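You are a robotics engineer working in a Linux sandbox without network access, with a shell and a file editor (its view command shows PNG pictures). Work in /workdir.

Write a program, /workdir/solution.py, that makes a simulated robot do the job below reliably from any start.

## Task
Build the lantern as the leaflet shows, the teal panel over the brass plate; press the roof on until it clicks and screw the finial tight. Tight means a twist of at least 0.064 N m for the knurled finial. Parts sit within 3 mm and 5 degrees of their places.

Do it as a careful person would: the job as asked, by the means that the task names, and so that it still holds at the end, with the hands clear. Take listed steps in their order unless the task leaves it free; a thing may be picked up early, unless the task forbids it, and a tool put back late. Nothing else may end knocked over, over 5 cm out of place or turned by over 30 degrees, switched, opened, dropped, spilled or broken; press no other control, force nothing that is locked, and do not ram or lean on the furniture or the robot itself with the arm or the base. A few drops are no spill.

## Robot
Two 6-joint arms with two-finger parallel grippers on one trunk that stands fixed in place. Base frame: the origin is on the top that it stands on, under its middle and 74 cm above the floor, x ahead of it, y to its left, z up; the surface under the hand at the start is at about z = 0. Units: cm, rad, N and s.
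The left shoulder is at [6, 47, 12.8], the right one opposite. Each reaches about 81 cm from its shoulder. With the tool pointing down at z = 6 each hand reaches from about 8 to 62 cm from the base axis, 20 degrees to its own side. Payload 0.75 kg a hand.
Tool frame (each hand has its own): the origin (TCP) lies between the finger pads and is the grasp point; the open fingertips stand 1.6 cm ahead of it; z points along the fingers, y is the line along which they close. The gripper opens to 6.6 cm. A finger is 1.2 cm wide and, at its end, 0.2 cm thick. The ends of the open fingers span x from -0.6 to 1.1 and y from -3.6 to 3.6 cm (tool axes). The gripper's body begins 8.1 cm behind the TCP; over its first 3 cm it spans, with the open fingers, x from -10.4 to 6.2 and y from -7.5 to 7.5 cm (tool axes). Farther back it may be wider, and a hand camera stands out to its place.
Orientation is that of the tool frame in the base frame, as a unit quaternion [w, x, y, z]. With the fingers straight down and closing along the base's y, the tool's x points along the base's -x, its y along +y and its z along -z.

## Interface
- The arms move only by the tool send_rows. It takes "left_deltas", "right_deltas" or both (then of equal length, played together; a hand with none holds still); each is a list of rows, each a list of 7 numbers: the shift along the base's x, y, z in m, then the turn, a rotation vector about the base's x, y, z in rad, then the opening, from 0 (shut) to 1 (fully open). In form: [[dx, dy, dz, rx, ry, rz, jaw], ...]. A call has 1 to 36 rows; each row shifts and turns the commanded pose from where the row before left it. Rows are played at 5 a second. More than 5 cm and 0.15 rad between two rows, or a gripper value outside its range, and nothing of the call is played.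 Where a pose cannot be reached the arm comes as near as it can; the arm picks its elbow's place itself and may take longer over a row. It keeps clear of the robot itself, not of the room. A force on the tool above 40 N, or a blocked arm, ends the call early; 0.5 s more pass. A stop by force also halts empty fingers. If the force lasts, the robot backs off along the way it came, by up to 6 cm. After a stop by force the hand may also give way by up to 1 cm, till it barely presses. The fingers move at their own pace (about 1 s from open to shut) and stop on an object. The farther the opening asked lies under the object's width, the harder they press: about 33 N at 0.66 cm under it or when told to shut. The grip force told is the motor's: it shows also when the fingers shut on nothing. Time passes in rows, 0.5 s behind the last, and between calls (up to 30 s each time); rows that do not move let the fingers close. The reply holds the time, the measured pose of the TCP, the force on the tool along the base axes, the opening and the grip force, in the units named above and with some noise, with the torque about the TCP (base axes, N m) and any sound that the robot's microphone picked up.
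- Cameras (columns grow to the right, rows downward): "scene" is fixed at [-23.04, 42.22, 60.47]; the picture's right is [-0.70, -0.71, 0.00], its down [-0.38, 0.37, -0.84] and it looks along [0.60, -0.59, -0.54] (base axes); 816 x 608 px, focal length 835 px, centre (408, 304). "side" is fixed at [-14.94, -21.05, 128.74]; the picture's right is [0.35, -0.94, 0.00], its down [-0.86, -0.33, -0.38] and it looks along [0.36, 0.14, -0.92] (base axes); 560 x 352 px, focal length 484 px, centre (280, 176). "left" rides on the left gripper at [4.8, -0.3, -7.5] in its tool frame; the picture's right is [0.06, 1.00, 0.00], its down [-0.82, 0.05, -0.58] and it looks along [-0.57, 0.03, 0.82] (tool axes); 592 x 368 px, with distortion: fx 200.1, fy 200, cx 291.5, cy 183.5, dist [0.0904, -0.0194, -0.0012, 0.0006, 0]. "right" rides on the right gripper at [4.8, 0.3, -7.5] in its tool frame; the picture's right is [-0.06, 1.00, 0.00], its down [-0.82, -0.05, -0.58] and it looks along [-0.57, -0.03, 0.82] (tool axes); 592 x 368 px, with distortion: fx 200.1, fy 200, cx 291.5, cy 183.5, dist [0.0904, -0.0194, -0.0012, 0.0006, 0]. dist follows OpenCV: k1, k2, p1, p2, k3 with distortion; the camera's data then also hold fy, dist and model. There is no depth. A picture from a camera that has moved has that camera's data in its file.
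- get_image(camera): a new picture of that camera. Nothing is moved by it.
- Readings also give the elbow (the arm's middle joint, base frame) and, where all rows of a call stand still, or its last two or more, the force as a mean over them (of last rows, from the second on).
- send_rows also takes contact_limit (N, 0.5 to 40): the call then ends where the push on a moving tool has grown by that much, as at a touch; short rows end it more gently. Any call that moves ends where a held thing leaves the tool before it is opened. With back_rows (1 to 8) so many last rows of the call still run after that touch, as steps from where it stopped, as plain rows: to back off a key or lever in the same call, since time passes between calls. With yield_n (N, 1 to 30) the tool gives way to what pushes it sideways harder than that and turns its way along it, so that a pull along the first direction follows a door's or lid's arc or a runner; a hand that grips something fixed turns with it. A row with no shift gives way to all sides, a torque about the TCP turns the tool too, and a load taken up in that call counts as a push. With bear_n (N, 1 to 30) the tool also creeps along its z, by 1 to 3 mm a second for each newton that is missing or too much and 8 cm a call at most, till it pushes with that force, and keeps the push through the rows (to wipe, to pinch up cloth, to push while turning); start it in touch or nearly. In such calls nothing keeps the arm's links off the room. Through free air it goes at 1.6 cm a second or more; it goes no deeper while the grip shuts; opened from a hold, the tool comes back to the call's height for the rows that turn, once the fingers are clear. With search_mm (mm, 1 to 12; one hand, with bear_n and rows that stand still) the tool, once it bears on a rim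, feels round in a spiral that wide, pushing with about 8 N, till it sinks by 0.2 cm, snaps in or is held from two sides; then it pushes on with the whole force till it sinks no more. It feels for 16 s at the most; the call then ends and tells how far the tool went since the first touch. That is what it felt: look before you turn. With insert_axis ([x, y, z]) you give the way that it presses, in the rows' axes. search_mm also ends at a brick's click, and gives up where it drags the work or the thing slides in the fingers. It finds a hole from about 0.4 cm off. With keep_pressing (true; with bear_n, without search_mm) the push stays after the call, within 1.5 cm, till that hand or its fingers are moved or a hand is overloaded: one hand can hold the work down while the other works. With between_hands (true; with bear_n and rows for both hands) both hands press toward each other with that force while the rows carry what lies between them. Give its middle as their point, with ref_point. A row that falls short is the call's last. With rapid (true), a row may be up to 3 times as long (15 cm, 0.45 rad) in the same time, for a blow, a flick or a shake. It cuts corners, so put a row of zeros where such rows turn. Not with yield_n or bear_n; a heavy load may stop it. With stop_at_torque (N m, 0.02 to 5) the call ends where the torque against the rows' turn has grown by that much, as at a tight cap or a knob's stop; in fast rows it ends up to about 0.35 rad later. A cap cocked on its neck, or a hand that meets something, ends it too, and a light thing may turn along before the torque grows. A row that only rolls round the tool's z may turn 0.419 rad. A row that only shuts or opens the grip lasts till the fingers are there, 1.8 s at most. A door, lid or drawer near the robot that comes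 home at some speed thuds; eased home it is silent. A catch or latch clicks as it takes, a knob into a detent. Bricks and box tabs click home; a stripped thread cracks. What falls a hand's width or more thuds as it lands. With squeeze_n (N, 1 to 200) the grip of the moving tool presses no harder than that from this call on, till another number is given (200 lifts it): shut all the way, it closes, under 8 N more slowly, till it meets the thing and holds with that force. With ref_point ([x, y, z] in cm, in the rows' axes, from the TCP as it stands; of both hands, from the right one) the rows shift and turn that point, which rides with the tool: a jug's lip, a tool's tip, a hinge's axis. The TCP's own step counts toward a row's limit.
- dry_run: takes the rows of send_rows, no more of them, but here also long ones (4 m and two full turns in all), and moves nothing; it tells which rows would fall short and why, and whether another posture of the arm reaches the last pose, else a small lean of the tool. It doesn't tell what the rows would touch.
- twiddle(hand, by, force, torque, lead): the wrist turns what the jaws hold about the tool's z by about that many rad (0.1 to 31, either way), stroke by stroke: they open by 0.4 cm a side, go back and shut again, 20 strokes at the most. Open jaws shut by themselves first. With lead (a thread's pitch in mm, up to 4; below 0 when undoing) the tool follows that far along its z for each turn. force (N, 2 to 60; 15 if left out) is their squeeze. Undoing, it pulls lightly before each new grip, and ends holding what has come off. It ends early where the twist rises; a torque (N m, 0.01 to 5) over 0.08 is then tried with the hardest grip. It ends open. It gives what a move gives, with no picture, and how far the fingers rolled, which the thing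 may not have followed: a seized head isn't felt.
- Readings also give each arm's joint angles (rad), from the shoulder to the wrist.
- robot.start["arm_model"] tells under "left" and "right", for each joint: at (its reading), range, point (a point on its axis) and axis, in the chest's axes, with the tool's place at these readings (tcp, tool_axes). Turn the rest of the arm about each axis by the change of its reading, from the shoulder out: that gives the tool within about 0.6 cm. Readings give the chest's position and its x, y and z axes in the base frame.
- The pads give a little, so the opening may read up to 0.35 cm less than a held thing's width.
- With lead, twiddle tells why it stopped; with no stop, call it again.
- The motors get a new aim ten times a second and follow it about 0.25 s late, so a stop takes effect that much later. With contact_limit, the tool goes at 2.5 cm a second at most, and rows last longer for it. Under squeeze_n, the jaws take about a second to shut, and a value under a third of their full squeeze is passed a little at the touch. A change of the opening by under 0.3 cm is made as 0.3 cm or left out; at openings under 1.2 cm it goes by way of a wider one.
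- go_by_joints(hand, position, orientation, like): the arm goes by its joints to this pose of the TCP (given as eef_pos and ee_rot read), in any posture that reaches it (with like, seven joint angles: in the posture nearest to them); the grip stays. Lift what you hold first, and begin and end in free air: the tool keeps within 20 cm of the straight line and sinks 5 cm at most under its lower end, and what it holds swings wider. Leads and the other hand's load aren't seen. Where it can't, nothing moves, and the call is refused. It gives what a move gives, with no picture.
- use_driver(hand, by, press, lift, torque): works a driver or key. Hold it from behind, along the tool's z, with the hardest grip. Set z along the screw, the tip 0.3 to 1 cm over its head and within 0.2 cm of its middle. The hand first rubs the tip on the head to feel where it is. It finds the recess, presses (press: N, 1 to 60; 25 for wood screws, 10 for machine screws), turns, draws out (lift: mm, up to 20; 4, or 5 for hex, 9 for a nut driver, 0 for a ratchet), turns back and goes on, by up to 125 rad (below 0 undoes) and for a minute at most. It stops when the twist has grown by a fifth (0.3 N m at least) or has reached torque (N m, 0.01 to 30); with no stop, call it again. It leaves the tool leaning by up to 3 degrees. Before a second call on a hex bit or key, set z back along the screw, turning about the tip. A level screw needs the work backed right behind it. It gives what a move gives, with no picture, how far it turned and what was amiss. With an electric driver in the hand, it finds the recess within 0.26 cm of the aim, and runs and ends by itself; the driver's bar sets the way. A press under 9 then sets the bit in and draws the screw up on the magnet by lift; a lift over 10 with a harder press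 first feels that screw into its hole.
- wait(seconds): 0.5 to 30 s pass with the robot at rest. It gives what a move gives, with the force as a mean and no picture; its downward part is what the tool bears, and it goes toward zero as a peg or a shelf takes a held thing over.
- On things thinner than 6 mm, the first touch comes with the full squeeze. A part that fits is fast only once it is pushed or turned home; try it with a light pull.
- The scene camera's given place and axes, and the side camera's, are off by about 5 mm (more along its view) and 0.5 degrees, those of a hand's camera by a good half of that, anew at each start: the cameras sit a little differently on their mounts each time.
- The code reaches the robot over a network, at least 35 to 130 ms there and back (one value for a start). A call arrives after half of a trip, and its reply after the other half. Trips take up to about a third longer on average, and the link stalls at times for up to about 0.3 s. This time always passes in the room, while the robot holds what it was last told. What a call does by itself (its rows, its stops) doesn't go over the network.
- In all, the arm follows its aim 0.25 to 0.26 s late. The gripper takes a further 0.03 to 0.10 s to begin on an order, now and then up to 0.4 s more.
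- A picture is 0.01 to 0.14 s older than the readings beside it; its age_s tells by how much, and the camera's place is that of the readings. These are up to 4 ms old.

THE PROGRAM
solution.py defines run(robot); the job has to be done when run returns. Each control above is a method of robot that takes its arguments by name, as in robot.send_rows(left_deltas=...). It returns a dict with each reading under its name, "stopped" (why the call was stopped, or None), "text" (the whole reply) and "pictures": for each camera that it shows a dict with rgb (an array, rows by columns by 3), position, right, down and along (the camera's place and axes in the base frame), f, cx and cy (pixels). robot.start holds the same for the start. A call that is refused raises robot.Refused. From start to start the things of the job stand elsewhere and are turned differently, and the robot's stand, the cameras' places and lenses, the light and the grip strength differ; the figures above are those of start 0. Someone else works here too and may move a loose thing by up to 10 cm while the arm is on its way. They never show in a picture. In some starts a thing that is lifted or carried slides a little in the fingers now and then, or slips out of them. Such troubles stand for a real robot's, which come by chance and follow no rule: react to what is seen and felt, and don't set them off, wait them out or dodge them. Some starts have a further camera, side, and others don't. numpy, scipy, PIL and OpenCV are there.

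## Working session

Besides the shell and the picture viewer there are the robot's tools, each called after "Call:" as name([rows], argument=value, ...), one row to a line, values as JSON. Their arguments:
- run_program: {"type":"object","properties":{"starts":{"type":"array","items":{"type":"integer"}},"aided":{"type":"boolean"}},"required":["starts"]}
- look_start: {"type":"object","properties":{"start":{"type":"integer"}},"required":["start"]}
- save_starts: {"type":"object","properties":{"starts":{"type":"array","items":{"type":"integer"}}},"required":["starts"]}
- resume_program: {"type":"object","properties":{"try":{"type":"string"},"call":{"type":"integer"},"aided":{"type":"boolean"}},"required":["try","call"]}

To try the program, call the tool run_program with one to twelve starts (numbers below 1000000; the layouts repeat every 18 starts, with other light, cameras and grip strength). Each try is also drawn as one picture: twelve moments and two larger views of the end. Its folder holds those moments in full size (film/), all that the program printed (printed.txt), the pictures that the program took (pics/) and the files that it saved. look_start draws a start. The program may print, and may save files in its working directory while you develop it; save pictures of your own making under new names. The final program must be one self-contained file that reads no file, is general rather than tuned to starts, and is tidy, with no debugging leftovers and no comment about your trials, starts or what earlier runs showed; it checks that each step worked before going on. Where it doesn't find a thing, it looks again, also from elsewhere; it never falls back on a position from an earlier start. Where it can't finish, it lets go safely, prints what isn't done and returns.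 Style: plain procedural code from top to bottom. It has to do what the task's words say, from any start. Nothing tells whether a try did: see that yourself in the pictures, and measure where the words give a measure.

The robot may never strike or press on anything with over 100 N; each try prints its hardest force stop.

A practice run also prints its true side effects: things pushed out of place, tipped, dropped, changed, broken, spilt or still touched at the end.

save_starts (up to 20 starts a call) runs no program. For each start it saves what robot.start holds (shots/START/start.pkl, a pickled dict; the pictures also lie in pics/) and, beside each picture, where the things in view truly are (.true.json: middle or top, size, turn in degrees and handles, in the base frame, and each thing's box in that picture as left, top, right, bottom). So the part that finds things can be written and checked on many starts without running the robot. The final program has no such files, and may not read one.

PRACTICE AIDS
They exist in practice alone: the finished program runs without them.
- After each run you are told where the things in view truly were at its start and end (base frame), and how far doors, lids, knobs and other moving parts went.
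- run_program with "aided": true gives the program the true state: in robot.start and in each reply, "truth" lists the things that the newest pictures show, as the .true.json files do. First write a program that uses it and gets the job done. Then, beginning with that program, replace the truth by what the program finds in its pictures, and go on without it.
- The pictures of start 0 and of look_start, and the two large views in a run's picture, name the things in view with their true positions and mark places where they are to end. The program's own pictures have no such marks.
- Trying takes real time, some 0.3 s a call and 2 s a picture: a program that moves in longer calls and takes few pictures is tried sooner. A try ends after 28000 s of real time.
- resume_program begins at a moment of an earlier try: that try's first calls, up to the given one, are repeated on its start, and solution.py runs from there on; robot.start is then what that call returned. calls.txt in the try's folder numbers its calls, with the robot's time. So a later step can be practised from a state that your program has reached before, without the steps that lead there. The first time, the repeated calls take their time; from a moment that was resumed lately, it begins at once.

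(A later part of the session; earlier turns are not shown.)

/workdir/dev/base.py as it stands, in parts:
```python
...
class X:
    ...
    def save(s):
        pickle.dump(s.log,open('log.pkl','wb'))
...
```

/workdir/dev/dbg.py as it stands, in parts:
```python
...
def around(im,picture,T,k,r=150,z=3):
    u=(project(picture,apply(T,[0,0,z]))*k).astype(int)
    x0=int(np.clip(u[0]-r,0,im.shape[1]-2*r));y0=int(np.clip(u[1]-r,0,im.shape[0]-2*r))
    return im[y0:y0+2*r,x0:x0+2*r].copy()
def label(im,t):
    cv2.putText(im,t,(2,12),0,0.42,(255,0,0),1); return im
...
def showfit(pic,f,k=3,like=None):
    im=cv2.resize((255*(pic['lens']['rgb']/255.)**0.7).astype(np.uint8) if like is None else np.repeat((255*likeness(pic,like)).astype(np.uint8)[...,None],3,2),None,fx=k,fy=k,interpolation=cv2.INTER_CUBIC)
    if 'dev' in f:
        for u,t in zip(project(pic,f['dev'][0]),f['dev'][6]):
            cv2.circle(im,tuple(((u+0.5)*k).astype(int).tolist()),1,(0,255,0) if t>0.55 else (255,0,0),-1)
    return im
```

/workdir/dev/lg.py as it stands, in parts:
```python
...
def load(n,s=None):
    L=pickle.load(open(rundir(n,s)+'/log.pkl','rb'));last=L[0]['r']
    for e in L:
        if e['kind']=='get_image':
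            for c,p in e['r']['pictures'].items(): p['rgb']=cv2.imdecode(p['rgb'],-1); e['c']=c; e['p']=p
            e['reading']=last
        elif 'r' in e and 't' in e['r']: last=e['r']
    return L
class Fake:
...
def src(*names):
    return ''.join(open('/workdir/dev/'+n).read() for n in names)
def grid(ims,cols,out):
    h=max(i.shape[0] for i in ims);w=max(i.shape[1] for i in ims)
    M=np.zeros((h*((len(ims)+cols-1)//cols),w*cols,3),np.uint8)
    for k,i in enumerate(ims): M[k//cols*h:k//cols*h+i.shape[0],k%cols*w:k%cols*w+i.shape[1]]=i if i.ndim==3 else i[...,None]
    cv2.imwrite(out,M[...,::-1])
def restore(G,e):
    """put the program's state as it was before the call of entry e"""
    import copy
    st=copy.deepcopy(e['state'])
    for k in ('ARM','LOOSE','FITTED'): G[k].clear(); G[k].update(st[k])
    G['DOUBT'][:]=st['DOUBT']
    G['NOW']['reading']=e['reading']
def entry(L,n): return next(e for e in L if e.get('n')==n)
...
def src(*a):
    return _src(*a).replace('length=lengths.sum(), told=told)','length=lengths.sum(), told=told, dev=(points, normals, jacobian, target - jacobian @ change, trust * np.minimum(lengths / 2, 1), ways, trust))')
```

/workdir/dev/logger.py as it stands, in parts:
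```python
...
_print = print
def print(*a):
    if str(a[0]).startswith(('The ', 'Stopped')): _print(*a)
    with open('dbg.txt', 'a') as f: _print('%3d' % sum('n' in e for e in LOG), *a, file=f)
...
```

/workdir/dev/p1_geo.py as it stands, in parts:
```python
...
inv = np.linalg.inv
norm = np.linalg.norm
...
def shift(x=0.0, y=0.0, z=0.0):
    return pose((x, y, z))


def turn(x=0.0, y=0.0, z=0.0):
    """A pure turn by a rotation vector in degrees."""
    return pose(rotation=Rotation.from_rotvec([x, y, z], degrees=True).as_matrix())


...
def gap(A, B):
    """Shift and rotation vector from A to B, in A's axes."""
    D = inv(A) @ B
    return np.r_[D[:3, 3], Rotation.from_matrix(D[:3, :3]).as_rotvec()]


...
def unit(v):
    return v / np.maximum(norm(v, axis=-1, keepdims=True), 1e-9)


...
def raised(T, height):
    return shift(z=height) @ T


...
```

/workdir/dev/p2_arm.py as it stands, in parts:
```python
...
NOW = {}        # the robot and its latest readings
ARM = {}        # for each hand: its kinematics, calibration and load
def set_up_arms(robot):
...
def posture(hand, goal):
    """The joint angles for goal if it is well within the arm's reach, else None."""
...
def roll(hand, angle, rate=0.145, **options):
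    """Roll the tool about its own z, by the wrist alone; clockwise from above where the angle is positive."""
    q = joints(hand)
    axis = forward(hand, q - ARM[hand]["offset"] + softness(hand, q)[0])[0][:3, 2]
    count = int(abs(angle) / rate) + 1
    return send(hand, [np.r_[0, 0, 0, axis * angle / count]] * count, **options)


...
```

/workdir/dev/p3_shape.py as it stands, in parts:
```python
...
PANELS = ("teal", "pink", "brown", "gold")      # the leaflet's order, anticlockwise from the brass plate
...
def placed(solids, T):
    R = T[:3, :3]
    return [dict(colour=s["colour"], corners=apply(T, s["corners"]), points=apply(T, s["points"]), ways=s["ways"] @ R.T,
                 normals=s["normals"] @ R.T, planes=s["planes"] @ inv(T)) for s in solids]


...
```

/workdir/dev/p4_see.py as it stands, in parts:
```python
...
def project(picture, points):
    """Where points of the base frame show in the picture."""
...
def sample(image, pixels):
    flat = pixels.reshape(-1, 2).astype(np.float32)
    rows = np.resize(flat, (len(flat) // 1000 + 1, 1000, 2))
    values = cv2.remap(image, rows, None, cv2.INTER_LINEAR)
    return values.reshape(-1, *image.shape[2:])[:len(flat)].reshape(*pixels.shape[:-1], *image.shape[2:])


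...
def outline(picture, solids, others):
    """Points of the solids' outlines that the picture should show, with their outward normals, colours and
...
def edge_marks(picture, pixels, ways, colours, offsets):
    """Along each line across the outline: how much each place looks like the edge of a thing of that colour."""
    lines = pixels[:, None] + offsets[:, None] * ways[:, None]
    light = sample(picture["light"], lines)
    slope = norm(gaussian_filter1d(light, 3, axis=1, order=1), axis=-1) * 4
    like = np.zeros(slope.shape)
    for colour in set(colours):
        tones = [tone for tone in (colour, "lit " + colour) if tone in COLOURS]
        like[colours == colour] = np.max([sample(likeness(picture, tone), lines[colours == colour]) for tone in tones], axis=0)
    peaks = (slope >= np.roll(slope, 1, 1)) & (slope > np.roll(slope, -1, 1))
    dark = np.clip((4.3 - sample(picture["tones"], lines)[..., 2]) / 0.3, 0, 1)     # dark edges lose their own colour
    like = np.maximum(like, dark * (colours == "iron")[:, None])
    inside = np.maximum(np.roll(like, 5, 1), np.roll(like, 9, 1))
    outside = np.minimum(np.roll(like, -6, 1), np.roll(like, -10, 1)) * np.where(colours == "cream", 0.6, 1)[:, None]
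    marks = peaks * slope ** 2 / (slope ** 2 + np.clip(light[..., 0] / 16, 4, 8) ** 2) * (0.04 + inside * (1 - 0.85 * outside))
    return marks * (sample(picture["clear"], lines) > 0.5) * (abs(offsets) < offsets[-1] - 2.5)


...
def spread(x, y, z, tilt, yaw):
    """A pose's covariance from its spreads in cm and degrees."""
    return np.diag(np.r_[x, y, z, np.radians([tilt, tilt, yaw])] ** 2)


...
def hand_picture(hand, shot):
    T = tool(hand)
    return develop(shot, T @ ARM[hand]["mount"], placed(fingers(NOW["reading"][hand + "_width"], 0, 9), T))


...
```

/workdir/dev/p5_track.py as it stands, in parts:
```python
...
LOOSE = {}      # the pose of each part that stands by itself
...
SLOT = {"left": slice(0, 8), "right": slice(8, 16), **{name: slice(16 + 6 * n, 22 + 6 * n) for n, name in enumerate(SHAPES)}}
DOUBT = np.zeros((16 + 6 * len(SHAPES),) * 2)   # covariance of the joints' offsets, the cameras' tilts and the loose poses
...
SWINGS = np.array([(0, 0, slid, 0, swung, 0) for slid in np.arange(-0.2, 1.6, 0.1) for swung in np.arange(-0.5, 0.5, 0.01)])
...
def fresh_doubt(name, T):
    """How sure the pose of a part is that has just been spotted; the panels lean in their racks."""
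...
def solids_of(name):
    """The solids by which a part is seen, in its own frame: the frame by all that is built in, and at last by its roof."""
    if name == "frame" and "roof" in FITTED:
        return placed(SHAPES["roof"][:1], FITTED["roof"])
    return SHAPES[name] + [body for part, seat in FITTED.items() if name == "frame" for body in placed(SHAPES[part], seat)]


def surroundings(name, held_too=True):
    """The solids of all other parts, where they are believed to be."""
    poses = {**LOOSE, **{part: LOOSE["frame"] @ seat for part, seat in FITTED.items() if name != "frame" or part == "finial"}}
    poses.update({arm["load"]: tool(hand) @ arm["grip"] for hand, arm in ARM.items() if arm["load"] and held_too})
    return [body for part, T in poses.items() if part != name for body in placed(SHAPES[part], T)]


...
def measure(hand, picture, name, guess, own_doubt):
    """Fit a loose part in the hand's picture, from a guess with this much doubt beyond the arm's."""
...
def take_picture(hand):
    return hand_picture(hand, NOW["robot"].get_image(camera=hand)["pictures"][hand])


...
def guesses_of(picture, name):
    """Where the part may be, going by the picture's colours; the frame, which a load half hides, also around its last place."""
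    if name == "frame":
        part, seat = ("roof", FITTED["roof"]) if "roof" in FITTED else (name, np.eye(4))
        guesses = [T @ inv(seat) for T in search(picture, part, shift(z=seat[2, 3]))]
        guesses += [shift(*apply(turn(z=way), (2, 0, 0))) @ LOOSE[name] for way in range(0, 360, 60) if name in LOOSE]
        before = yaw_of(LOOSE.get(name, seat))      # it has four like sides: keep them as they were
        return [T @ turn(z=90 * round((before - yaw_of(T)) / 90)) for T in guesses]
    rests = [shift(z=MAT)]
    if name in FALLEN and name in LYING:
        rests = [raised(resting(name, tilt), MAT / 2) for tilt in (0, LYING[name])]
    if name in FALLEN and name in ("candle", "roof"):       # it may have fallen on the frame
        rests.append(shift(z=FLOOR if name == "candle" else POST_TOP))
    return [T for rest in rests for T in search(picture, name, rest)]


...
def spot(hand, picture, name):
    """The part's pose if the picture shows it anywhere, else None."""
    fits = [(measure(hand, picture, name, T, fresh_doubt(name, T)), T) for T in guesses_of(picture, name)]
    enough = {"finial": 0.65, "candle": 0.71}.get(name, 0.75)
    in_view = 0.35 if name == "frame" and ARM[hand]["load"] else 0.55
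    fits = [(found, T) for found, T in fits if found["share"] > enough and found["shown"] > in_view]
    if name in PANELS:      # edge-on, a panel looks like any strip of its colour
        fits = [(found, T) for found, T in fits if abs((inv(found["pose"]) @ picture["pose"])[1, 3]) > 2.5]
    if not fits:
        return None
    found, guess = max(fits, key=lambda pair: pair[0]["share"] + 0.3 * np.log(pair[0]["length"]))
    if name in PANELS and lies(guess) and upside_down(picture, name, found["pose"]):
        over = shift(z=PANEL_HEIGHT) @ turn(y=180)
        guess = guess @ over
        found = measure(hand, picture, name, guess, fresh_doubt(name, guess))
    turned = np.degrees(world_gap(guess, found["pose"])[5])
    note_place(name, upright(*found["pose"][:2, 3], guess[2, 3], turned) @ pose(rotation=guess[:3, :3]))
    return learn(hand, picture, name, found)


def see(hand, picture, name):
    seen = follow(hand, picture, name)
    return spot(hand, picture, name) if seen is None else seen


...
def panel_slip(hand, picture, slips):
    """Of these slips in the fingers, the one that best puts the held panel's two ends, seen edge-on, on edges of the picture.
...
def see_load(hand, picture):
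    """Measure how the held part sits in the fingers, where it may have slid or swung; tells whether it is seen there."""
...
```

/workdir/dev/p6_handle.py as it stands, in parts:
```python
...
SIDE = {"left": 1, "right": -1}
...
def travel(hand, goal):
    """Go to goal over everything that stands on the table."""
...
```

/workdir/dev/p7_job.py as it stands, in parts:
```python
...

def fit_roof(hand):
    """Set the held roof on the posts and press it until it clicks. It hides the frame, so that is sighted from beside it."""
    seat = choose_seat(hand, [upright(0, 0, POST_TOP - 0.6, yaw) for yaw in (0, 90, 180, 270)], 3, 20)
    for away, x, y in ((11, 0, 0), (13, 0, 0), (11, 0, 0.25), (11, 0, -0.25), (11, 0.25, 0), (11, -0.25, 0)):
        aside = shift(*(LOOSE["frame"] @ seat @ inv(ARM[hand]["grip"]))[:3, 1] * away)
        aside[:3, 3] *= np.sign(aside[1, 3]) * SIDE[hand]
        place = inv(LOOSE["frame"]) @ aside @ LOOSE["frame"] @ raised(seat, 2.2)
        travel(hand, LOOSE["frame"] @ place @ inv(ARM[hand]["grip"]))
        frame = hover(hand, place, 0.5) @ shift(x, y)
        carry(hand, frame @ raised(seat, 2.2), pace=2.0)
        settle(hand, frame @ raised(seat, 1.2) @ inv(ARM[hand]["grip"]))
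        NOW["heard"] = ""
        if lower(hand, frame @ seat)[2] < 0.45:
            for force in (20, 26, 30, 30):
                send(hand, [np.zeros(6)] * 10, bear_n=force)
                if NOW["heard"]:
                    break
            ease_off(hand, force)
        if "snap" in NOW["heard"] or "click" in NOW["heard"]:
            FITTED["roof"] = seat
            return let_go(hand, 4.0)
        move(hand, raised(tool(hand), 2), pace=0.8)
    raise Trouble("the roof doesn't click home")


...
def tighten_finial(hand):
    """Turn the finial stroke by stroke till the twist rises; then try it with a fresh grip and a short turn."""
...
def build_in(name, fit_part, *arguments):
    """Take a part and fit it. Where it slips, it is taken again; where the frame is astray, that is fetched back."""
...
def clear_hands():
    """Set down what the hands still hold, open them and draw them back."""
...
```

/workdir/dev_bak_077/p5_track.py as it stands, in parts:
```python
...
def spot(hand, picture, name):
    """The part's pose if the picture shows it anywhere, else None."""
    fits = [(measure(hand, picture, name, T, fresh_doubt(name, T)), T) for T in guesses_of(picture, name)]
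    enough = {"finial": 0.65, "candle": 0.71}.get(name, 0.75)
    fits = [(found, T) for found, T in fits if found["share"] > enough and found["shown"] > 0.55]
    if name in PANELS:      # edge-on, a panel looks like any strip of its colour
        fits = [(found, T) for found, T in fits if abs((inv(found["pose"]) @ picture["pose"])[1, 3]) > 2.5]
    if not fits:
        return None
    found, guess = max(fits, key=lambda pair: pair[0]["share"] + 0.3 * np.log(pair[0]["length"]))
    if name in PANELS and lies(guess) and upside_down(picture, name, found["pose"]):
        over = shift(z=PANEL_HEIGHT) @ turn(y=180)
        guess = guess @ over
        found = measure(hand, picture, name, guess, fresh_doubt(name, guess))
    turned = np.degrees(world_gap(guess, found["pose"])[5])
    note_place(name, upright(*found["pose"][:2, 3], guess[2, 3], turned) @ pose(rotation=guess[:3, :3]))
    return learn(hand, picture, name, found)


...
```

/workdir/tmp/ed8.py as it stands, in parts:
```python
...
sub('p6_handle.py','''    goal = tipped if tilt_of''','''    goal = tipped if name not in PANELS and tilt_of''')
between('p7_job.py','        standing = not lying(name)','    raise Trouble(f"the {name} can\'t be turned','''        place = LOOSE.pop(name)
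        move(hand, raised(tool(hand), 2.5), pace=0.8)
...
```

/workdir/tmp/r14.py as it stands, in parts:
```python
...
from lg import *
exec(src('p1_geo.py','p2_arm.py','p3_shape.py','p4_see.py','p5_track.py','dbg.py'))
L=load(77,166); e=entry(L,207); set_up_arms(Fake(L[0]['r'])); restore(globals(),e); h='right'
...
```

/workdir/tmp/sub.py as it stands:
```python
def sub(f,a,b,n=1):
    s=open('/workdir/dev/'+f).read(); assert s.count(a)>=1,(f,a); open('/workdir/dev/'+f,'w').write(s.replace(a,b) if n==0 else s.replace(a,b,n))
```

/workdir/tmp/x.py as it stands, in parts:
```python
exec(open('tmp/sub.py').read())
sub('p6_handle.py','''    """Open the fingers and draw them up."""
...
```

```bash
cd /workdir; cat > tmp/ed.py <<'E'
exec(open('tmp/sub.py').read())
sub('p5_track.py','''    """Where the part may be, going by the picture's colours; the frame, which a load half hides, also around its last place."""''','''    """Where the part may be, going by the picture's colours; the frame may also be anywhere around its last place."""''')
sub('p5_track.py','''    in_view = 0.35 if name == "frame" and ARM[hand]["load"] else 0.55
    fits = [(found, T) for found, T in fits if found["share"] > enough and found["shown"] > in_view]''','''    fits = [(found, T) for found, T in fits if found["share"] > enough and found["shown"] > 0.55]''')
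sub('p7_job.py','''def fit_roof(hand):
''','''def beside(hand, seat, back, away, rise):
    """The held roof's place off its seat: so far back along the tool's x, away to the hand's own side, and upward."""
    frame = LOOSE["frame"]
    x, y = (frame @ seat @ inv(ARM[hand]["grip"]))[:3, :2].T
    return inv(frame) @ shift(*(back * x + away * np.sign(y[1]) * SIDE[hand] * y)) @ frame @ raised(seat, rise)


def fit_roof(hand):
''')
sub('p7_job.py','''    for away, x, y in ((11, 0, 0), (13, 0, 0), (11, 0, 0.25), (11, 0, -0.25), (11, 0.25, 0), (11, -0.25, 0)):
        aside = shift(*(LOOSE["frame"] @ seat @ inv(ARM[hand]["grip"]))[:3, 1] * away)
        aside[:3, 3] *= np.sign(aside[1, 3]) * SIDE[hand]
        place = inv(LOOSE["frame"]) @ aside @ LOOSE["frame"] @ raised(seat, 2.2)
''','''    afar = LOOSE["frame"] @ beside(hand, seat, 3, 18, 11) @ inv(ARM[hand]["grip"])
    if posture(hand, afar) is not None:
        travel(hand, afar)
        see(hand, take_picture(hand), "frame")
    for away, x, y in ((11, 0, 0), (13, 0, 0), (11, 0, 0.25), (11, 0, -0.25), (11, 0.25, 0), (11, -0.25, 0)):
        place = beside(hand, seat, 0, away, 2.2)
''')
E
python tmp/ed.py; cat tmp/e13.py; cat dev/resume.py; sed -n 183,188p runs/077_start166/calls.txt
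```

```text
def exp(robot):
    NOW['heard']=''
    p=FITTED['teal'][:2,3]; front=turn(z=90*round(np.degrees(np.arctan2(p[0],-p[1]))/90))
    h='left'; name=ARM[h]['load']
    try:
        try:
            draw_out(h); square_panel(h)
        except Astray as e: _print(e)
        build_in(name,fit_panel,front@turn(z=90*PANELS.index(name)))
    except Trouble as e: _print(e)
    clear_hands()
# usage: resume.py run start call experiment.py : builds solution.py that goes on after that call; experiment defines exp(robot)
import sys,base64,os; sys.path.insert(0,'/workdir/dev')
from lg import *
L=load(int(sys.argv[1]),sys.argv[2]); n=int(sys.argv[3])
st=entry(L,n+1)['state']
last=[e['r'] for e in L if e.get('n',0)<=n and 'r' in e and 't' in e['r']][-1]
last={k:v for k,v in last.items() if k not in('pictures','truth')}
blob=base64.b64encode(pickle.dumps((st,last))).decode()
open('/workdir/tmp/res_part.py','w').write(open(sys.argv[4]).read()+'''
def run(robot):
    import pickle,base64
    st,last=pickle.loads(base64.b64decode(%r))
    for k in ('ARM','LOOSE','FITTED'): globals()[k].update(st[k])
    FALLEN.update(st.get('FALLEN',()))
    for a in ARM.values(): a.setdefault('width',WIDTH.get(a['load']))
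    DOUBT[:]=st['DOUBT']; NOW.update(st.get('NOW',{})); NOW.update(robot=robot,reading=robot.start if 't' in robot.start else last)
    exp(robot)
'''%blob)
os.system('sh /workdir/dev/build.sh tmp/res_part.py')
183 284.3 s get_image
184 286.0 s send_rows
185 287.4 s send_rows
186 289.4 s send_rows
187 293.0 s send_rows
188 293.0 s get_image
```

```bash
cd /workdir; cat > tmp/e14.py <<'E'
def exp(robot):
    NOW['heard']=''
    try:
        try:
            fit_roof('right')
        except Astray as e: _print(e); build_in('roof',fit_roof)
        tighten_finial(build_in('finial',fit_finial)); _print('built')
    except Trouble as e: _print(e)
    clear_hands()
E
python dev/resume.py 77 166 186 tmp/e14.py
```

```text
(no output)
```

Call:
resume_program(try="077_start166", call=186)

```text
start 166: the program ran to its end; ended at 501 s after 89 calls; force stops 0; side effects: none; picture: runs/078_start166/film.png
truly, at the start (base frame, cm): lantern frame middle [26.0, 0.6, 4.8], turned 66.0 degrees; teal lantern panel middle [37.9, 23.0, 4.5], turned -91.0 degrees; pink lantern panel middle [27.6, 23.1, 4.5], turned -91.0 degrees; brown lantern panel middle [42.6, 22.9, 4.5], turned -91.0 degrees; gold lantern panel middle [32.6, 23.0, 4.5], turned -91.0 degrees; battery candle middle [28.6, -21.2, 3.9], turned -84.0 degrees; lantern roof middle [39.2, -27.1, 3.2], turned -84.0 degrees; knurled finial middle [28.9, -30.2, 2.1], turned -84.0 degrees; panel tray middle [35.3, 23.0, 0.9], turned -91.0 degrees; lantern tray middle [34.6, -26.6, 0.6], turned -84.0 degrees; fretwork lantern leaflet middle [61.6, -5.1, 13.3], turned -90.0 degrees; pink t-shirt middle [31.5, 50.7, 2.2], its own corners (two of the hem, then the upper outer ends) [[33.8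, 45.6, 0.3], [30.9, 51.1, 0.2], [37.7, 53.9, 0.1], [20.0, 46.3, 0.2]], the middle of its top edge [28.0, 55.2, 0.2], 22% lying open
truly, at the end (base frame, cm): lantern frame middle [17.1, 0.3, 4.8], turned 46.0 degrees; teal lantern panel middle [19.5, -2.1, 5.6], turned 45.0 degrees; pink lantern panel middle [19.5, 2.7, 5.6], turned -44.0 degrees; brown lantern panel middle [14.6, 2.7, 5.6], turned 46.0 degrees; gold lantern panel middle [14.7, -2.2, 5.6], turned -45.0 degrees; battery candle middle [17.1, 0.3, 5.0], turned -41.0 degrees; lantern roof middle [11.9, -20.2, 2.6], turned 1.0 degrees; knurled finial middle [28.9, -30.2, 2.1], turned -84.0 degrees; lantern tray middle [34.6, -26.6, 0.6], turned -84.0 degrees; panel tray middle [35.3, 23.0, 0.9], turned -91.0 degrees; pink t-shirt middle [31.5, 50.7, 2.2], its own corners (two of the hem, then the upper outer ends) [[33.8, 45.6, 0.3], [30.9, 51.1, 0.2], [37.7, 53.9, 0.1], [20.0, 46.3, 0.2]], the middle of its top edge [28.0, 55.2, 0.2], 22% lying open; fretwork lantern leaflet middle [61.6, -5.1, 13.3], turned -90.0 degrees
the frame isn't where it was
the roof can't be brought to the frame
real 205 s, cpu 67 s
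```

```bash
cd /workdir; head -n 14 runs/078_start166/dbg.txt; python - <<'E'
import sys; sys.path.insert(0,'dev')
from lg import *
L=load(78,166); print([(e['n'],e['c']) for e in L if e['kind']=='get_image'][:12])
E
```

```text
  4 frame lost
 14 frame gripped left 0.2
 22 frame at [16.34 -0.28  0.  ] -45.0
 22 frame found at [16.34 -0.28  0.  ] -45.0
 27 frame lost
 27 Beginning the step anew: the frame isn't where it was.
 30 frame found at [16.38 -0.03  0.  ] -44.7
 35 frame lost
 35 Beginning the step anew: the frame isn't where it was.
 38 frame found at [16.43  0.09 -0.  ] -44.7
 43 frame lost
 43 Beginning the step anew: the frame isn't where it was.
 46 frame found at [16.4  -0.01  0.  ] -44.7
 51 frame lost
[(2, 'right'), (4, 'right'), (7, 'left'), (9, 'left'), (11, 'left'), (22, 'left'), (25, 'right'), (27, 'right'), (30, 'left'), (33, 'right'), (35, 'right'), (38, 'left')]
```

```bash
cd /workdir; sed -i 's/set_up_arms(Fake(L\[0\]\[.r.\]))/set_up_arms(Fake(load(77,166)[0]["r"] if sys.argv[1]=="78" else L[0]["r"]))/' tmp/r10.py; python tmp/r10.py 78 166 2 25
```

```text
2 right share 0.24 shown 1.00 [ 0.75  0.44 -0.   -0.    0.   -0.  ] [ 25.54 -14.05  24.5 ]
   missed tone [[-0.07, -0.06, 0.07], [-0.14, -0.05, 0.0], [4.82, 5.37, 5.55]] hit [-0.05 -0.06  4.44] cast [3.89 3.83 3.71]
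      guess [10.5 -5.5] share 0.34 shown 0.46 [10.9  -5.89  0.01] -51
      guess [ 20.5 -24. ] share 0.00 shown 0.10 [ 21.73 -23.95   0.  ] -1
      guess [12.5 -7. ] share 0.26 shown 0.42 [11.89 -7.45  0.  ] -51
      guess [14. -8.] share 0.14 shown 0.33 [13.   -8.    0.01] -40
      guess [ 9.5 -4.5] share 0.17 shown 0.56 [10.08 -5.07 -0.01] -45
      guess [16.31  0.36] share 0.60 shown 0.84 [16.25  0.39 -0.02] -43
      guess [15.31  2.1 ] share 0.59 shown 0.84 [16.25  0.39 -0.03] -43
      guess [13.31  2.1 ] share 0.27 shown 1.00 [15.34  1.35 -0.06] -45
      guess [12.31  0.36] share 0.16 shown 1.00 [13.92 -1.05  0.01] -47
      guess [13.31 -1.37] share 0.24 shown 0.85 [15.38 -1.32  0.05] -33
      guess [15.31 -1.37] share 0.60 shown 0.84 [16.25  0.38 -0.01] -43
25 right share 0.19 shown 1.00 [ 0.57  0.19 -0.04  0.    0.   -0.01] [ 27.26 -14.93  24.43]
   missed tone [[-0.07, -0.06, 0.04], [-0.14, -0.04, 0.06], [4.71, 5.48, 5.55]] hit [-0.03 -0.03  4.4 ] cast [3.97 3.91 3.81]
      guess [12.5 -6. ] share 0.34 shown 0.46 [12.9  -6.58  0.01] -54
      guess [13.5 -7. ] share 0.31 shown 0.42 [13.53 -7.59 -0.01] -53
      guess [ 20.5 -23. ] share 0.00 shown 0.10 [ 22.85 -22.47   0.  ] -91
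      guess [15.5 -9. ] share 0.14 shown 0.36 [15.13 -9.9   0.  ] -50
      guess [18.34 -0.28] share 0.58 shown 1.00 [18.21 -0.03 -0.06] -45
      guess [17.34  1.45] share 0.58 shown 1.00 [18.21 -0.02 -0.07] -45
      guess [15.34  1.45] share 0.58 shown 1.00 [18.21 -0.03 -0.07] -45
      guess [14.34 -0.28] share 0.14 shown 1.00 [15.69 -1.79 -0.  ] -44
      guess [15.34 -2.01] share 0.13 shown 0.91 [17.03 -1.58 -0.01] -34
      guess [17.34 -2.01] share 0.57 shown 1.00 [18.22 -0.04 -0.05] -45
```

```bash
cd /workdir; cat > tmp/r15.py <<'E'
import sys; sys.path.insert(0,'dev')
from lg import *
exec(src('p1_geo.py','p2_arm.py','p3_shape.py','p4_see.py','p5_track.py','dbg.py'))
L=load(78,166); st=load(77,166)[0]['r']; ims=[]
for n in (2,25,27):
    e=entry(L,n); set_up_arms(Fake(st)); restore(globals(),e); h=e['c']
    pic=hand_picture(h,e['p']); T=shift(2,0.1)@LOOSE['frame']
    f=measure(h,pic,'frame',T,fresh_doubt('frame',T))
    im=around(showfit(pic,f,3),pic,T,3,200,5)
    ims.append(label(im,'%d %.2f'%(n,f['share'])))
    P,N,_,_,_,_,tr=f['dev'][:7]
    pix=project(pic,P-N*0.25); t=sample(pic['tones'],pix)
    print('   missed tone',np.percentile(t[tr<0.55],[25,50,75],axis=0).T.round(2).tolist(),'hit',np.median(t[tr>0.55],axis=0))
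grid(ims,3,'tmp/a.png')
E
python tmp/r15.py
```

```text
   missed tone [[0.02, 0.02, 0.16], [-0.15, -0.12, 0.06], [4.41, 4.59, 5.14]] hit [ 0.02 -0.08  4.74]
   missed tone [[0.01, 0.08, 0.19], [-0.15, -0.13, -0.05], [4.55, 4.79, 5.12]] hit [ 0.02 -0.1   4.7 ]
   missed tone [[-0.01, 0.04, 0.06], [-0.09, -0.08, -0.06], [3.95, 4.1, 4.25]] hit [-0.01 -0.04  4.49]
```

View /workdir/tmp/a.png

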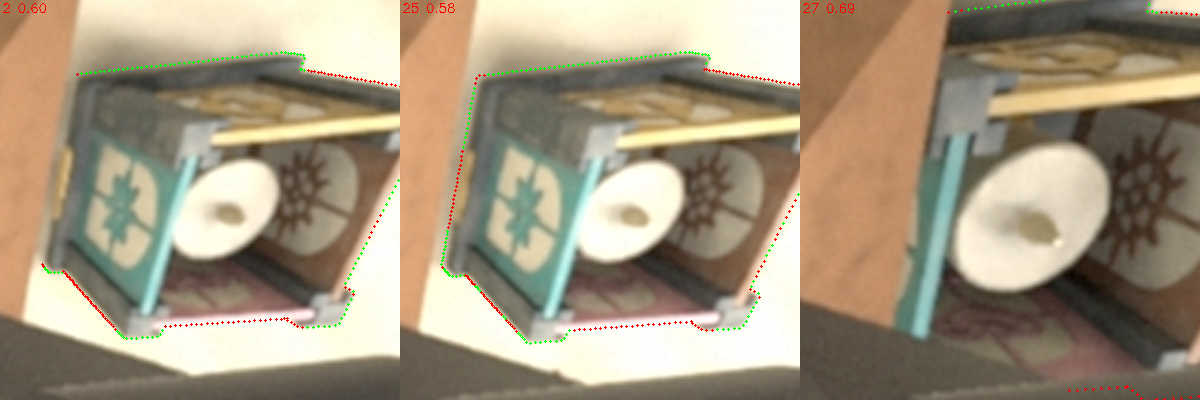

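```bash
cd /workdir; cat > tmp/r16.py <<'E'
import sys; sys.path.insert(0,'dev')
from lg import *
exec(src('p1_geo.py','p2_arm.py','p3_shape.py','p4_see.py','p5_track.py','dbg.py'))
out=[]
def slim(st): return {k:v for k,v in st.items() if k not in('pictures','truth')}
for d in sorted(glob.glob('runs/0[5-7]*')):
    r=int(d[5:8])
    if r not in (52,64,70,77,78): continue
    try: L=load(r,d.split('start')[1])
    except Exception as x: continue
    st=slim(load(77,166)[0]['r'] if r==78 else L[0]['r'])
    G=[e for e in L if e['kind']=='get_image' and 'state' in e and e['state']['ARM'][e['c']]['load']=='roof']
    G=G[:8] if d.endswith('166') else G[:1]
    for e in G:
        e={k:e[k] for k in('n','c','p','reading','state')}
        if d.endswith('166'): e['state']['LOOSE']['frame']=shift(2,0.1)@e['state']['LOOSE']['frame']
        out.append(('roof',d,st,e))
pickle.dump(out,open('tmp/roofpics.pkl','wb')); print(len(out))
S=out+pickle.load(open('tmp/hoverpics.pkl','rb'))+pickle.load(open('tmp/framepics.pkl','rb'))
R=[]
for k,d,st,e in S:
    set_up_arms(Fake(st)); restore(globals(),e); h=e['c']
    pic=hand_picture(h,e['p']); T=LOOSE['frame']
    f=measure(h,pic,'frame',T,DOUBT[SLOT['frame'],SLOT['frame']]+spread(.25,.25,0,0,1.5))
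    if 'dev' not in f: continue
    P,N,col,_,_=outline(pic,placed(solids_of('frame'),f['pose']),surroundings('frame'))
    m=col=='iron'
    if m.sum()<20: continue
    u=project(pic,P[m]); w=unit(project(pic,P[m]+N[m]/100)-u)
    ti=sample(pic['tones'],u-2*w); to=sample(pic['tones'],u+4*w)
    fin=np.median(pic['tones'][-70:-10, np.r_[10:100, -100:-10], 2])
    R.append((fin,np.percentile(pic['tones'][...,2],85),np.median(ti[:,2]),np.median(to[:,2]),np.median(ti[:,1]),f['share'],k=='roof',d.endswith('166')))
R=np.array(R); print(np.percentile(R,[1,10,50,90,99],axis=0).T); print(np.corrcoef(R.T[:6])); print(R[R[:,7]>0][:,:6])
print(np.sort(R[(R[:,6]>0)&(R[:,7]==0),5]))
E
python tmp/r16.py
```

```text
62
[[ 3.07  3.28  3.54  4.79  5.01]
 [ 4.99  5.11  5.28  5.4   5.54]
 [ 3.76  3.92  4.19  4.43  4.63]
 [ 4.78  4.94  5.14  5.38  5.55]
 [-0.11 -0.08 -0.05 -0.02  0.02]
 [ 0.69  0.88  0.95  0.98  0.99]
 [ 0.    0.    0.    1.    1.  ]
 [ 0.    0.    0.    0.    1.  ]]
[[ 1.    0.11  0.24 -0.12 -0.15 -0.05]
 [ 0.11  1.    0.71  0.42  0.02 -0.31]
 [ 0.24  0.71  1.    0.29 -0.02 -0.39]
 [-0.12  0.42  0.29  1.   -0.24 -0.25]
 [-0.15  0.02 -0.02 -0.24  1.    0.33]
 [-0.05 -0.31 -0.39 -0.25  0.33  1.  ]]
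[[ 3.74  5.44  4.5   5.48 -0.07  0.71]
 [ 3.74  5.43  4.48  5.46 -0.07  0.68]
 [ 3.68  5.39  4.4   5.4  -0.07  0.82]
 [ 3.85  5.53  4.66  5.55 -0.07  0.78]
 [ 3.87  5.54  4.64  5.55 -0.07  0.83]
 [ 3.8   5.49  4.58  5.52 -0.07  0.7 ]
 [ 3.79  5.49  4.43  5.5  -0.06  0.8 ]
 [ 3.93  5.55  4.7   5.55 -0.07  0.85]
 [ 3.77  5.49  4.6   5.55 -0.11  0.59]
 [ 3.77  5.46  4.47  5.49 -0.08  0.72]
 [ 3.85  5.55  4.65  5.55 -0.11  0.58]
 [ 3.69  5.4   4.42  5.43 -0.08  0.69]
 [ 3.81  5.53  4.63  5.55 -0.1   0.59]
 [ 3.82  5.52  4.61  5.53 -0.08  0.81]
 [ 3.75  5.49  4.54  5.55 -0.09  0.62]
 [ 3.86  5.54  4.58  5.55 -0.07  0.81]]
[0.73 0.86 0.86 0.88 0.89 0.89 0.89 0.91 0.91 0.91 0.91 0.91 0.92 0.92 0.92 0.92 0.92 0.92 0.92 0.93 0.93 0.93 0.93 0.93 0.93 0.93 0.93 0.93 0.94 0.94 0.94 0.94 0.94 0.94 0.94 0.94 0.94 0.94 0.94 0.94 0.94 0.95 0.95
 0.95 0.95 0.95 0.95 0.96 0.96 0.96 0.96 0.96 0.96 0.96 0.96 0.96 0.96 0.96 0.96 0.96 0.97 0.97 0.97 0.97 0.97 0.97 0.97 0.97 0.97 0.97 0.97 0.97 0.97 0.97 0.97 0.97 0.97 0.97 0.97 0.97 0.97 0.97 0.97 0.97 0.97 0.97
 0.98 0.98 0.98 0.98 0.98 0.98 0.98 0.98 0.98 0.98 0.98 0.98 0.98 0.98 0.98 0.98 0.98 0.98 0.98 0.98 0.98 0.98 0.98 0.98 0.98 0.98 0.98 0.98 0.99 0.99 0.99]
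```

```bash
cd /workdir; cat > tmp/r17.py <<'E'
import sys; sys.path.insert(0,'dev')
from lg import *
S=pickle.load(open('tmp/roofpics.pkl','rb'))+pickle.load(open('tmp/hoverpics.pkl','rb'))+pickle.load(open('tmp/framepics.pkl','rb'))
code=src('p1_geo.py','p2_arm.py','p3_shape.py','p4_see.py','p5_track.py','dbg.py')
OLD='dark = np.clip((4.3 - sample(picture["tones"], lines)[..., 2]) / 0.3, 0, 1)'
BR='bright = sample(picture["tones"], lines)[..., 2]; '
V={'base':OLD,
 'loc7':BR+'dark = np.clip((np.maximum(4.3, np.roll(bright, -12, 1) - 0.55) - bright) / 0.3, 0, 1)',
 'loc5':BR+'dark = np.clip((np.maximum(4.3, bright.max(1, keepdims=True) - 0.55) - bright) / 0.3, 0, 1)',
 'loc8':BR+'dark = np.clip((np.maximum(4.3, bright.max(1, keepdims=True) - 0.75) - bright) / 0.3, 0, 1)',
 'glob':BR+'dark = np.clip((picture["table"] - 0.7 - bright) / 0.3, 0, 1)',
 'glob2':BR+'dark = np.clip((4.3 + 2.5 * max(0, picture["table"] - 5.3) - bright) / 0.3, 0, 1)',
}
exec(open('tmp/r17v.py').read())
for v in sys.argv[1:]:
    c=code
    for a,b in ([(OLD,V[v])] if isinstance(V[v],str) else V[v]):
        assert a in c,a; c=c.replace(a,b)
    exec(c)
    rng=np.random.default_rng(1); good=[];bad=[];poses=[];hard=[]
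    for n,(k,d,st,e) in enumerate(S):
        set_up_arms(Fake(st)); restore(globals(),e); h=e['c']
        pic=hand_picture(h,e['p']); T=LOOSE['frame']; pic['table']=np.percentile(pic['tones'][...,2],85)
        D=DOUBT[SLOT['frame'],SLOT['frame']]+spread(.25,.25,0,0,1.5)
        f=measure(h,pic,'frame',T,D); (hard if d.endswith('166') else good).append(f['share']); poses.append(gap(T,f['pose']))
        a=rng.uniform(0,6.28); r=rng.uniform(0.8,5); y=rng.normal(0,8)
        g=measure(h,pic,'frame',shift(r*np.cos(a),r*np.sin(a))@T@turn(z=y),D)
        if norm((g['pose']-f['pose'])[:2,3])>0.4 and g['shown']>0.25: bad.append(g['share'])
    poses=np.array(poses); np.save('tmp/r17_%s.npy'%v,poses); base=np.load('tmp/r17_base.npy') if v!='base' and glob.glob('tmp/r17_base.npy') else poses
    print(v,'good',np.percentile(good,[0,1,5,25,50]),'166',np.percentile(hard,[0,25,50]),'bad',len(bad),np.percentile(bad,[50,90,97,99,100]),'innov',np.median(norm(poses[:,:2],axis=1)).round(3),'vs base mm',np.percentile(norm((poses-base)[:,:3],axis=1),[50,95,100])*10,flush=True)
E
echo "" > tmp/r17v.py
(OMP_NUM_THREADS=1 python tmp/r17.py base loc7 loc5 > tmp/o1.txt 2>&1 &  OMP_NUM_THREADS=1 python tmp/r17.py loc8 glob glob2 > tmp/o2.txt 2>&1; wait); cat tmp/o1.txt tmp/o2.txt
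```

```text
base good [0.73 0.82 0.86 0.93 0.96] 166 [0.58 0.67 0.72] bad 437 [0.12 0.32 0.45 0.51 0.54] innov 0.095 vs base mm [0. 0. 0.]
loc7 good [0.78 0.83 0.89 0.94 0.96] 166 [0.72 0.79 0.8 ] bad 436 [0.12 0.34 0.46 0.52 0.54] innov 0.094 vs base mm [0.02 0.07 3.15]
loc5 good [0.78 0.84 0.89 0.95 0.97] 166 [0.73 0.79 0.82] bad 434 [0.12 0.34 0.47 0.51 0.54] innov 0.094 vs base mm [0.02 0.07 3.17]
loc8 good [0.78 0.83 0.88 0.93 0.96] 166 [0.72 0.79 0.8 ] bad 434 [0.12 0.33 0.45 0.51 0.54] innov 0.094 vs base mm [0.02 0.06 3.16]
glob good [0.77 0.8  0.86 0.93 0.96] 166 [0.74 0.75 0.81] bad 435 [0.12 0.34 0.47 0.51 0.54] innov 0.094 vs base mm [0.02 0.09 3.17]
glob2 good [0.73 0.82 0.88 0.93 0.96] 166 [0.74 0.77 0.81] bad 435 [0.12 0.33 0.45 0.52 0.54] innov 0.095 vs base mm [0.   0.05 0.38]
```

```bash
cd /workdir; grep -n "dark" dev/p4_see.py; cat > tmp/ed.py <<'E'
exec(open('tmp/sub.py').read())
sub('p4_see.py','''    dark = np.clip((4.3 - sample(picture["tones"], lines)[..., 2]) / 0.3, 0, 1)     # dark edges lose their own colour
''','''    bright = sample(picture["tones"], lines)[..., 2]
    dark = np.clip((np.maximum(4.3, bright.max(1, keepdims=True) - 0.55) - bright) / 0.3, 0, 1)     # dark edges lose their colour
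''')
E
python tmp/ed.py; cat > tmp/r15.py <<'E'
import sys; sys.path.insert(0,'dev')
from lg import *
exec(src('p1_geo.py','p2_arm.py','p3_shape.py','p4_see.py','p5_track.py','dbg.py'))
S=pickle.load(open('tmp/roofpics.pkl','rb'))+pickle.load(open('tmp/hoverpics.pkl','rb'))+pickle.load(open('tmp/framepics.pkl','rb'))
dd=norm((np.load('tmp/r17_loc5.npy')-np.load('tmp/r17_base.npy'))[:,:3],axis=1); o=np.argsort(-dd)[:4]; print([(S[i][1],S[i][3]['n'],dd[i].round(2)) for i in o])
print(np.load('tmp/r17_loc5.npy')[o[0]],np.load('tmp/r17_base.npy')[o[0]])
ims=[]
for k,d,st,e in [S[o[0]]]+[s for s in S if s[1].endswith('078_start166')][:2]:
    set_up_arms(Fake(st)); restore(globals(),e); h=e['c']
    pic=hand_picture(h,e['p']); T=LOOSE['frame']
    f=measure(h,pic,'frame',T,DOUBT[SLOT['frame'],SLOT['frame']]+spread(.25,.25,0,0,1.5))
    ims.append(label(around(showfit(pic,f,2),pic,T,2,184,8),'%s %d %.2f'%(d[-3:],e['n'],f['share'])))
grid(ims,3,'tmp/a.png')
E
python tmp/r15.py
```

```text
100:    dark = np.clip((4.3 - sample(picture["tones"], lines)[..., 2]) / 0.3, 0, 1)     # dark edges lose their own colour
101:    like = np.maximum(like, dark * (colours == "iron")[:, None])
[('071_start145', 165, np.float64(0.32)), ('064_start115', 124, np.float64(0.02)), ('runs/077_start166', 231, np.float64(0.02)), ('runs/078_start166', 4, np.float64(0.01))]
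[-0.06 -0.14 -0.01 -0.   -0.   -0.01] [ 0.26 -0.15 -0.   -0.    0.   -0.01]
```

View /workdir/tmp/a.png

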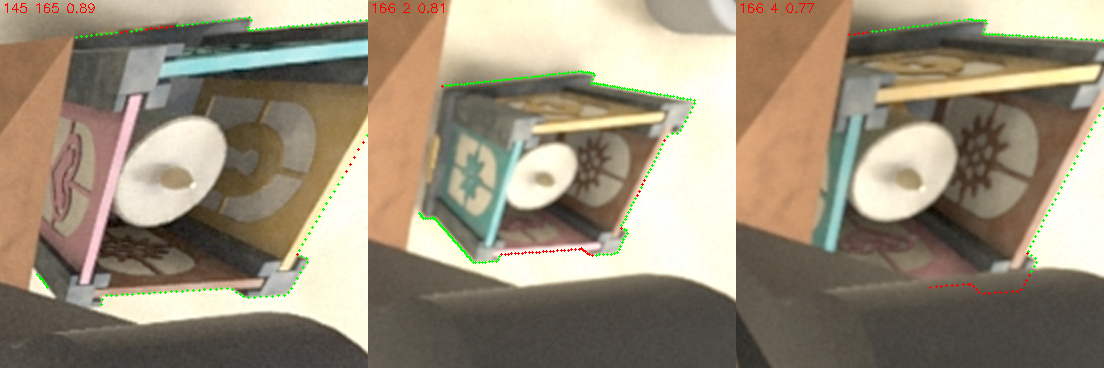

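```bash
cd /workdir; cat > tmp/r18.py <<'E'
import sys,collections; sys.path.insert(0,'dev')
from lg import *
S=pickle.load(open('tmp/hoverpics.pkl','rb'))+pickle.load(open('tmp/framepics.pkl','rb'))
C=collections.defaultdict(list); ims={}
for k,d,st,e in S:
    h=e['c']; w=round(e['reading'][h+'_width']*2)/2; logs=np.log(cv2.GaussianBlur(e['p']['rgb'].astype(np.float32),(0,0),0.8)+4)[-70:-10,np.r_[10:100,-100:-10]]
    t=logs[...,[0,2,1]]-logs[...,[1]]*np.float32([1,1,0]); dk=t[...,2]<4.2
    C[w].append((dk.mean(),*np.median(t,axis=(0,1)),*(np.median(t[dk],axis=0) if dk.any() else [9,9,9]))); ims[w]=label(cv2.resize(e['p']['rgb'],None,fx=.5,fy=.5),str(w))
for w in sorted(C): print(w,len(C[w]),np.median(C[w],axis=0),np.min(C[w],axis=0)[0].round(2))
grid([ims[w] for w in sorted(ims)],4,'tmp/a.png')
E
python tmp/r18.py
```

```text
Traceback (most recent call last):
  File "/workdir/tmp/r18.py", line 8, in <module>
    C[w].append((dk.mean(),*np.median(t,axis=(0,1)),*(np.median(t[dk],axis=0) if dk.any() else [9,9,9]))); ims[w]=label(cv2.resize(e['p']['rgb'],None,fx=.5,fy=.5),str(w))
                                                                                                                  ^^^^^
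NameError: name 'label' is not defined
```

```bash
cd /workdir; sed -i 's/label(cv2.resize(e\[.p.\]\[.rgb.\],None,fx=.5,fy=.5),str(w))/cv2.resize(e["p"]["rgb"],None,fx=.5,fy=.5)/' tmp/r18.py; python tmp/r18.py
```

```text
0.0 235 [ 0.6   0.05 -0.07  3.73  0.07 -0.08  3.56] 0.14
2.0 84 [ 1.    0.06 -0.1   3.42  0.06 -0.1   3.41] 0.73
3.0 27 [ 1.    0.05 -0.09  3.58  0.05 -0.09  3.58] 0.98
3.5 62 [ 1.    0.07 -0.1   3.36  0.07 -0.1   3.36] 0.96
6.5 21 [ 0.98  0.07 -0.13  3.45  0.07 -0.13  3.44] 0.65
```

View /workdir/tmp/a.png

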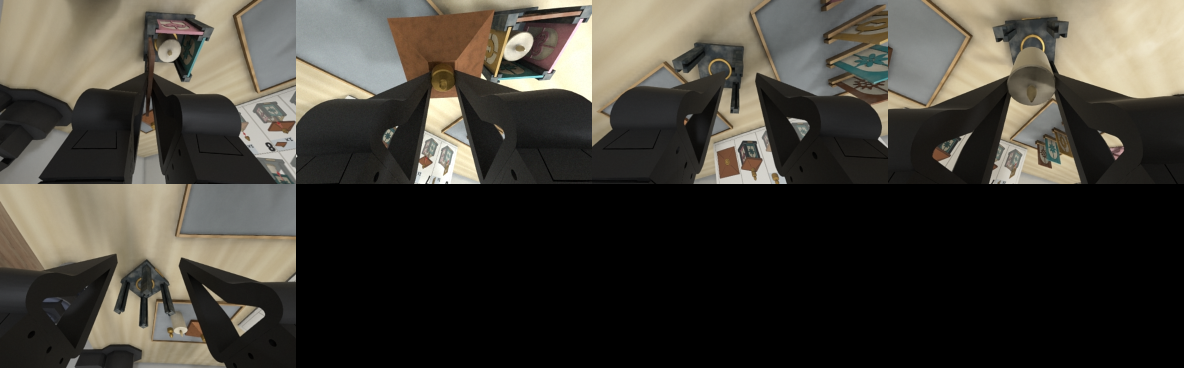

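```bash
cd /workdir; cat > tmp/r17v.py <<'E'
CAST='picture["tones"][..., :2] -= 0.8 * np.median(picture["tones"][-70:-10, np.r_[10:100, -100:-10], :2], axis=(0, 1))'
V['now']=[]
V['cast']=[(CAST,'corners = picture["tones"][-70:-10, np.r_[10:100, -100:-10]].reshape(-1, 3); picture["tones"][..., :2] -= 0.8 * np.median(corners[corners[:, 2] <= max(4.3, corners[:, 2].min()), :2], axis=0)')]
E
sed -i 's/default_rng(1)/default_rng(2)/' tmp/r17.py
(OMP_NUM_THREADS=1 python tmp/r17.py now > tmp/o1.txt 2>&1 &  OMP_NUM_THREADS=1 python tmp/r17.py cast > tmp/o2.txt 2>&1; wait); cat tmp/o1.txt tmp/o2.txt
cat > tmp/r19.py <<'E'
import sys; sys.path.insert(0,'dev')
from lg import *
S=pickle.load(open('tmp/hoverpics.pkl','rb'))+pickle.load(open('tmp/framepics.pkl','rb'))
code=src('p1_geo.py','p2_arm.py','p3_shape.py','p4_see.py','p5_track.py','dbg.py'); V={}
exec(open('tmp/r17v.py').read()); res={}
for v in ('now','cast'):
    c=code
    for a,b in V[v]: c=c.replace(a,b)
    exec(c); out=[]
    for k,d,st,e in S:
        set_up_arms(Fake(st)); restore(globals(),e); h=e['c']
        if ARM[h]['load'] not in PANELS: continue
        pic=hand_picture(h,e['p']); s=panel_slip(h,pic,SWINGS)[1]; ok=see_load(h,pic)
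        out.append((s,ok,*gap(ARM[h]['gripped'],ARM[h]['grip'])))
    res[v]=out=np.array(out); print(v,np.percentile(out[:,0],[0,1,5,25,50]),out[:,1].mean())
print(np.percentile(abs(res['now']-res['cast'])[:,2:],[50,95,100],axis=0))
E
python tmp/r19.py
```

```text
now good [0.78 0.84 0.89 0.95 0.97] 166 [0.73 0.79 0.82] bad 446 [0.14 0.35 0.47 0.54 0.59] innov 0.094 vs base mm [0.02 0.07 3.17]
cast good [0.78 0.84 0.89 0.95 0.97] 166 [0.73 0.79 0.82] bad 446 [0.14 0.35 0.48 0.54 0.59] innov 0.094 vs base mm [0.02 0.07 3.18]
now [0.06 0.11 1.24 1.53 1.68] 1.0
cast [0.04 0.11 1.22 1.54 1.68] 1.0
[[0.   0.   0.   0.   0.   0.  ]
 [0.   0.   0.   0.   0.   0.  ]
 [0.02 0.   0.2  0.   0.   0.  ]]
```

```bash
cd /workdir; cat > tmp/ed.py <<'E'
exec(open('tmp/sub.py').read())
sub('p4_see.py','''        picture["tones"][..., :2] -= 0.8 * np.median(picture["tones"][-70:-10, np.r_[10:100, -100:-10], :2], axis=(0, 1))
''','''        corners = picture["tones"][-70:-10, np.r_[10:100, -100:-10]].reshape(-1, 3)
        picture["tones"][..., :2] -= 0.8 * np.median(corners[corners[:, 2] <= max(4.3, corners[:, 2].min()), :2], axis=0)
''')
E
python tmp/ed.py; python dev/resume.py 77 166 186 tmp/e14.py
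```

```text
(no output)
```

Call:
resume_program(try="077_start166", call=186)

```text
start 166: the program ran to its end; ended at 513 s after 137 calls; force stops 0; side effects: none; picture: runs/079_start166/film.png
truly, at the start (base frame, cm): lantern frame middle [26.0, 0.6, 4.8], turned 66.0 degrees; teal lantern panel middle [37.9, 23.0, 4.5], turned -91.0 degrees; pink lantern panel middle [27.6, 23.1, 4.5], turned -91.0 degrees; brown lantern panel middle [42.6, 22.9, 4.5], turned -91.0 degrees; gold lantern panel middle [32.6, 23.0, 4.5], turned -91.0 degrees; battery candle middle [28.6, -21.2, 3.9], turned -84.0 degrees; lantern roof middle [39.2, -27.1, 3.2], turned -84.0 degrees; knurled finial middle [28.9, -30.2, 2.1], turned -84.0 degrees; panel tray middle [35.3, 23.0, 0.9], turned -91.0 degrees; lantern tray middle [34.6, -26.6, 0.6], turned -84.0 degrees; fretwork lantern leaflet middle [61.6, -5.1, 13.3], turned -90.0 degrees; pink t-shirt middle [31.5, 50.7, 2.2], its own corners (two of the hem, then the upper outer ends) [[33.8, 45.6, 0.3], [30.9, 51.1, 0.2], [37.7, 53.9, 0.1], [20.0, 46.3, 0.2]], the middle of its top edge [28.0, 55.2, 0.2], 22% lying open
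truly, at the end (base frame, cm): lantern frame middle [14.4, 2.0, 4.8], turned 9.0 degrees; teal lantern panel middle [14.9, -1.3, 5.6], turned 9.0 degrees; pink lantern panel middle [17.8, 2.6, 5.6], turned -81.0 degrees; brown lantern panel middle [13.8, 5.5, 5.6], turned 9.0 degrees; gold lantern panel middle [11.0, 1.4, 5.6], turned -81.0 degrees; battery candle middle [14.4, 2.0, 5.0], turned -77.0 degrees; lantern roof middle [14.4, 2.0, 11.6], turned -81.0 degrees; knurled finial middle [14.4, 2.0, 14.9], turned 95.0 degrees; lantern tray middle [34.6, -26.6, 0.6], turned -84.0 degrees; panel tray middle [35.3, 23.0, 0.9], turned -91.0 degrees; pink t-shirt middle [31.5, 50.7, 2.2], its own corners (two of the hem, then the upper outer ends) [[33.8, 45.6, 0.3], [30.9, 51.1, 0.2], [37.7, 53.9, 0.1], [20.0, 46.3, 0.2]], the middle of its top edge [28.0, 55.2, 0.2], 22% lying open; fretwork lantern leaflet middle [61.6, -5.1, 13.3], turned -90.0 degrees
built
real 163 s, cpu 8 s
```

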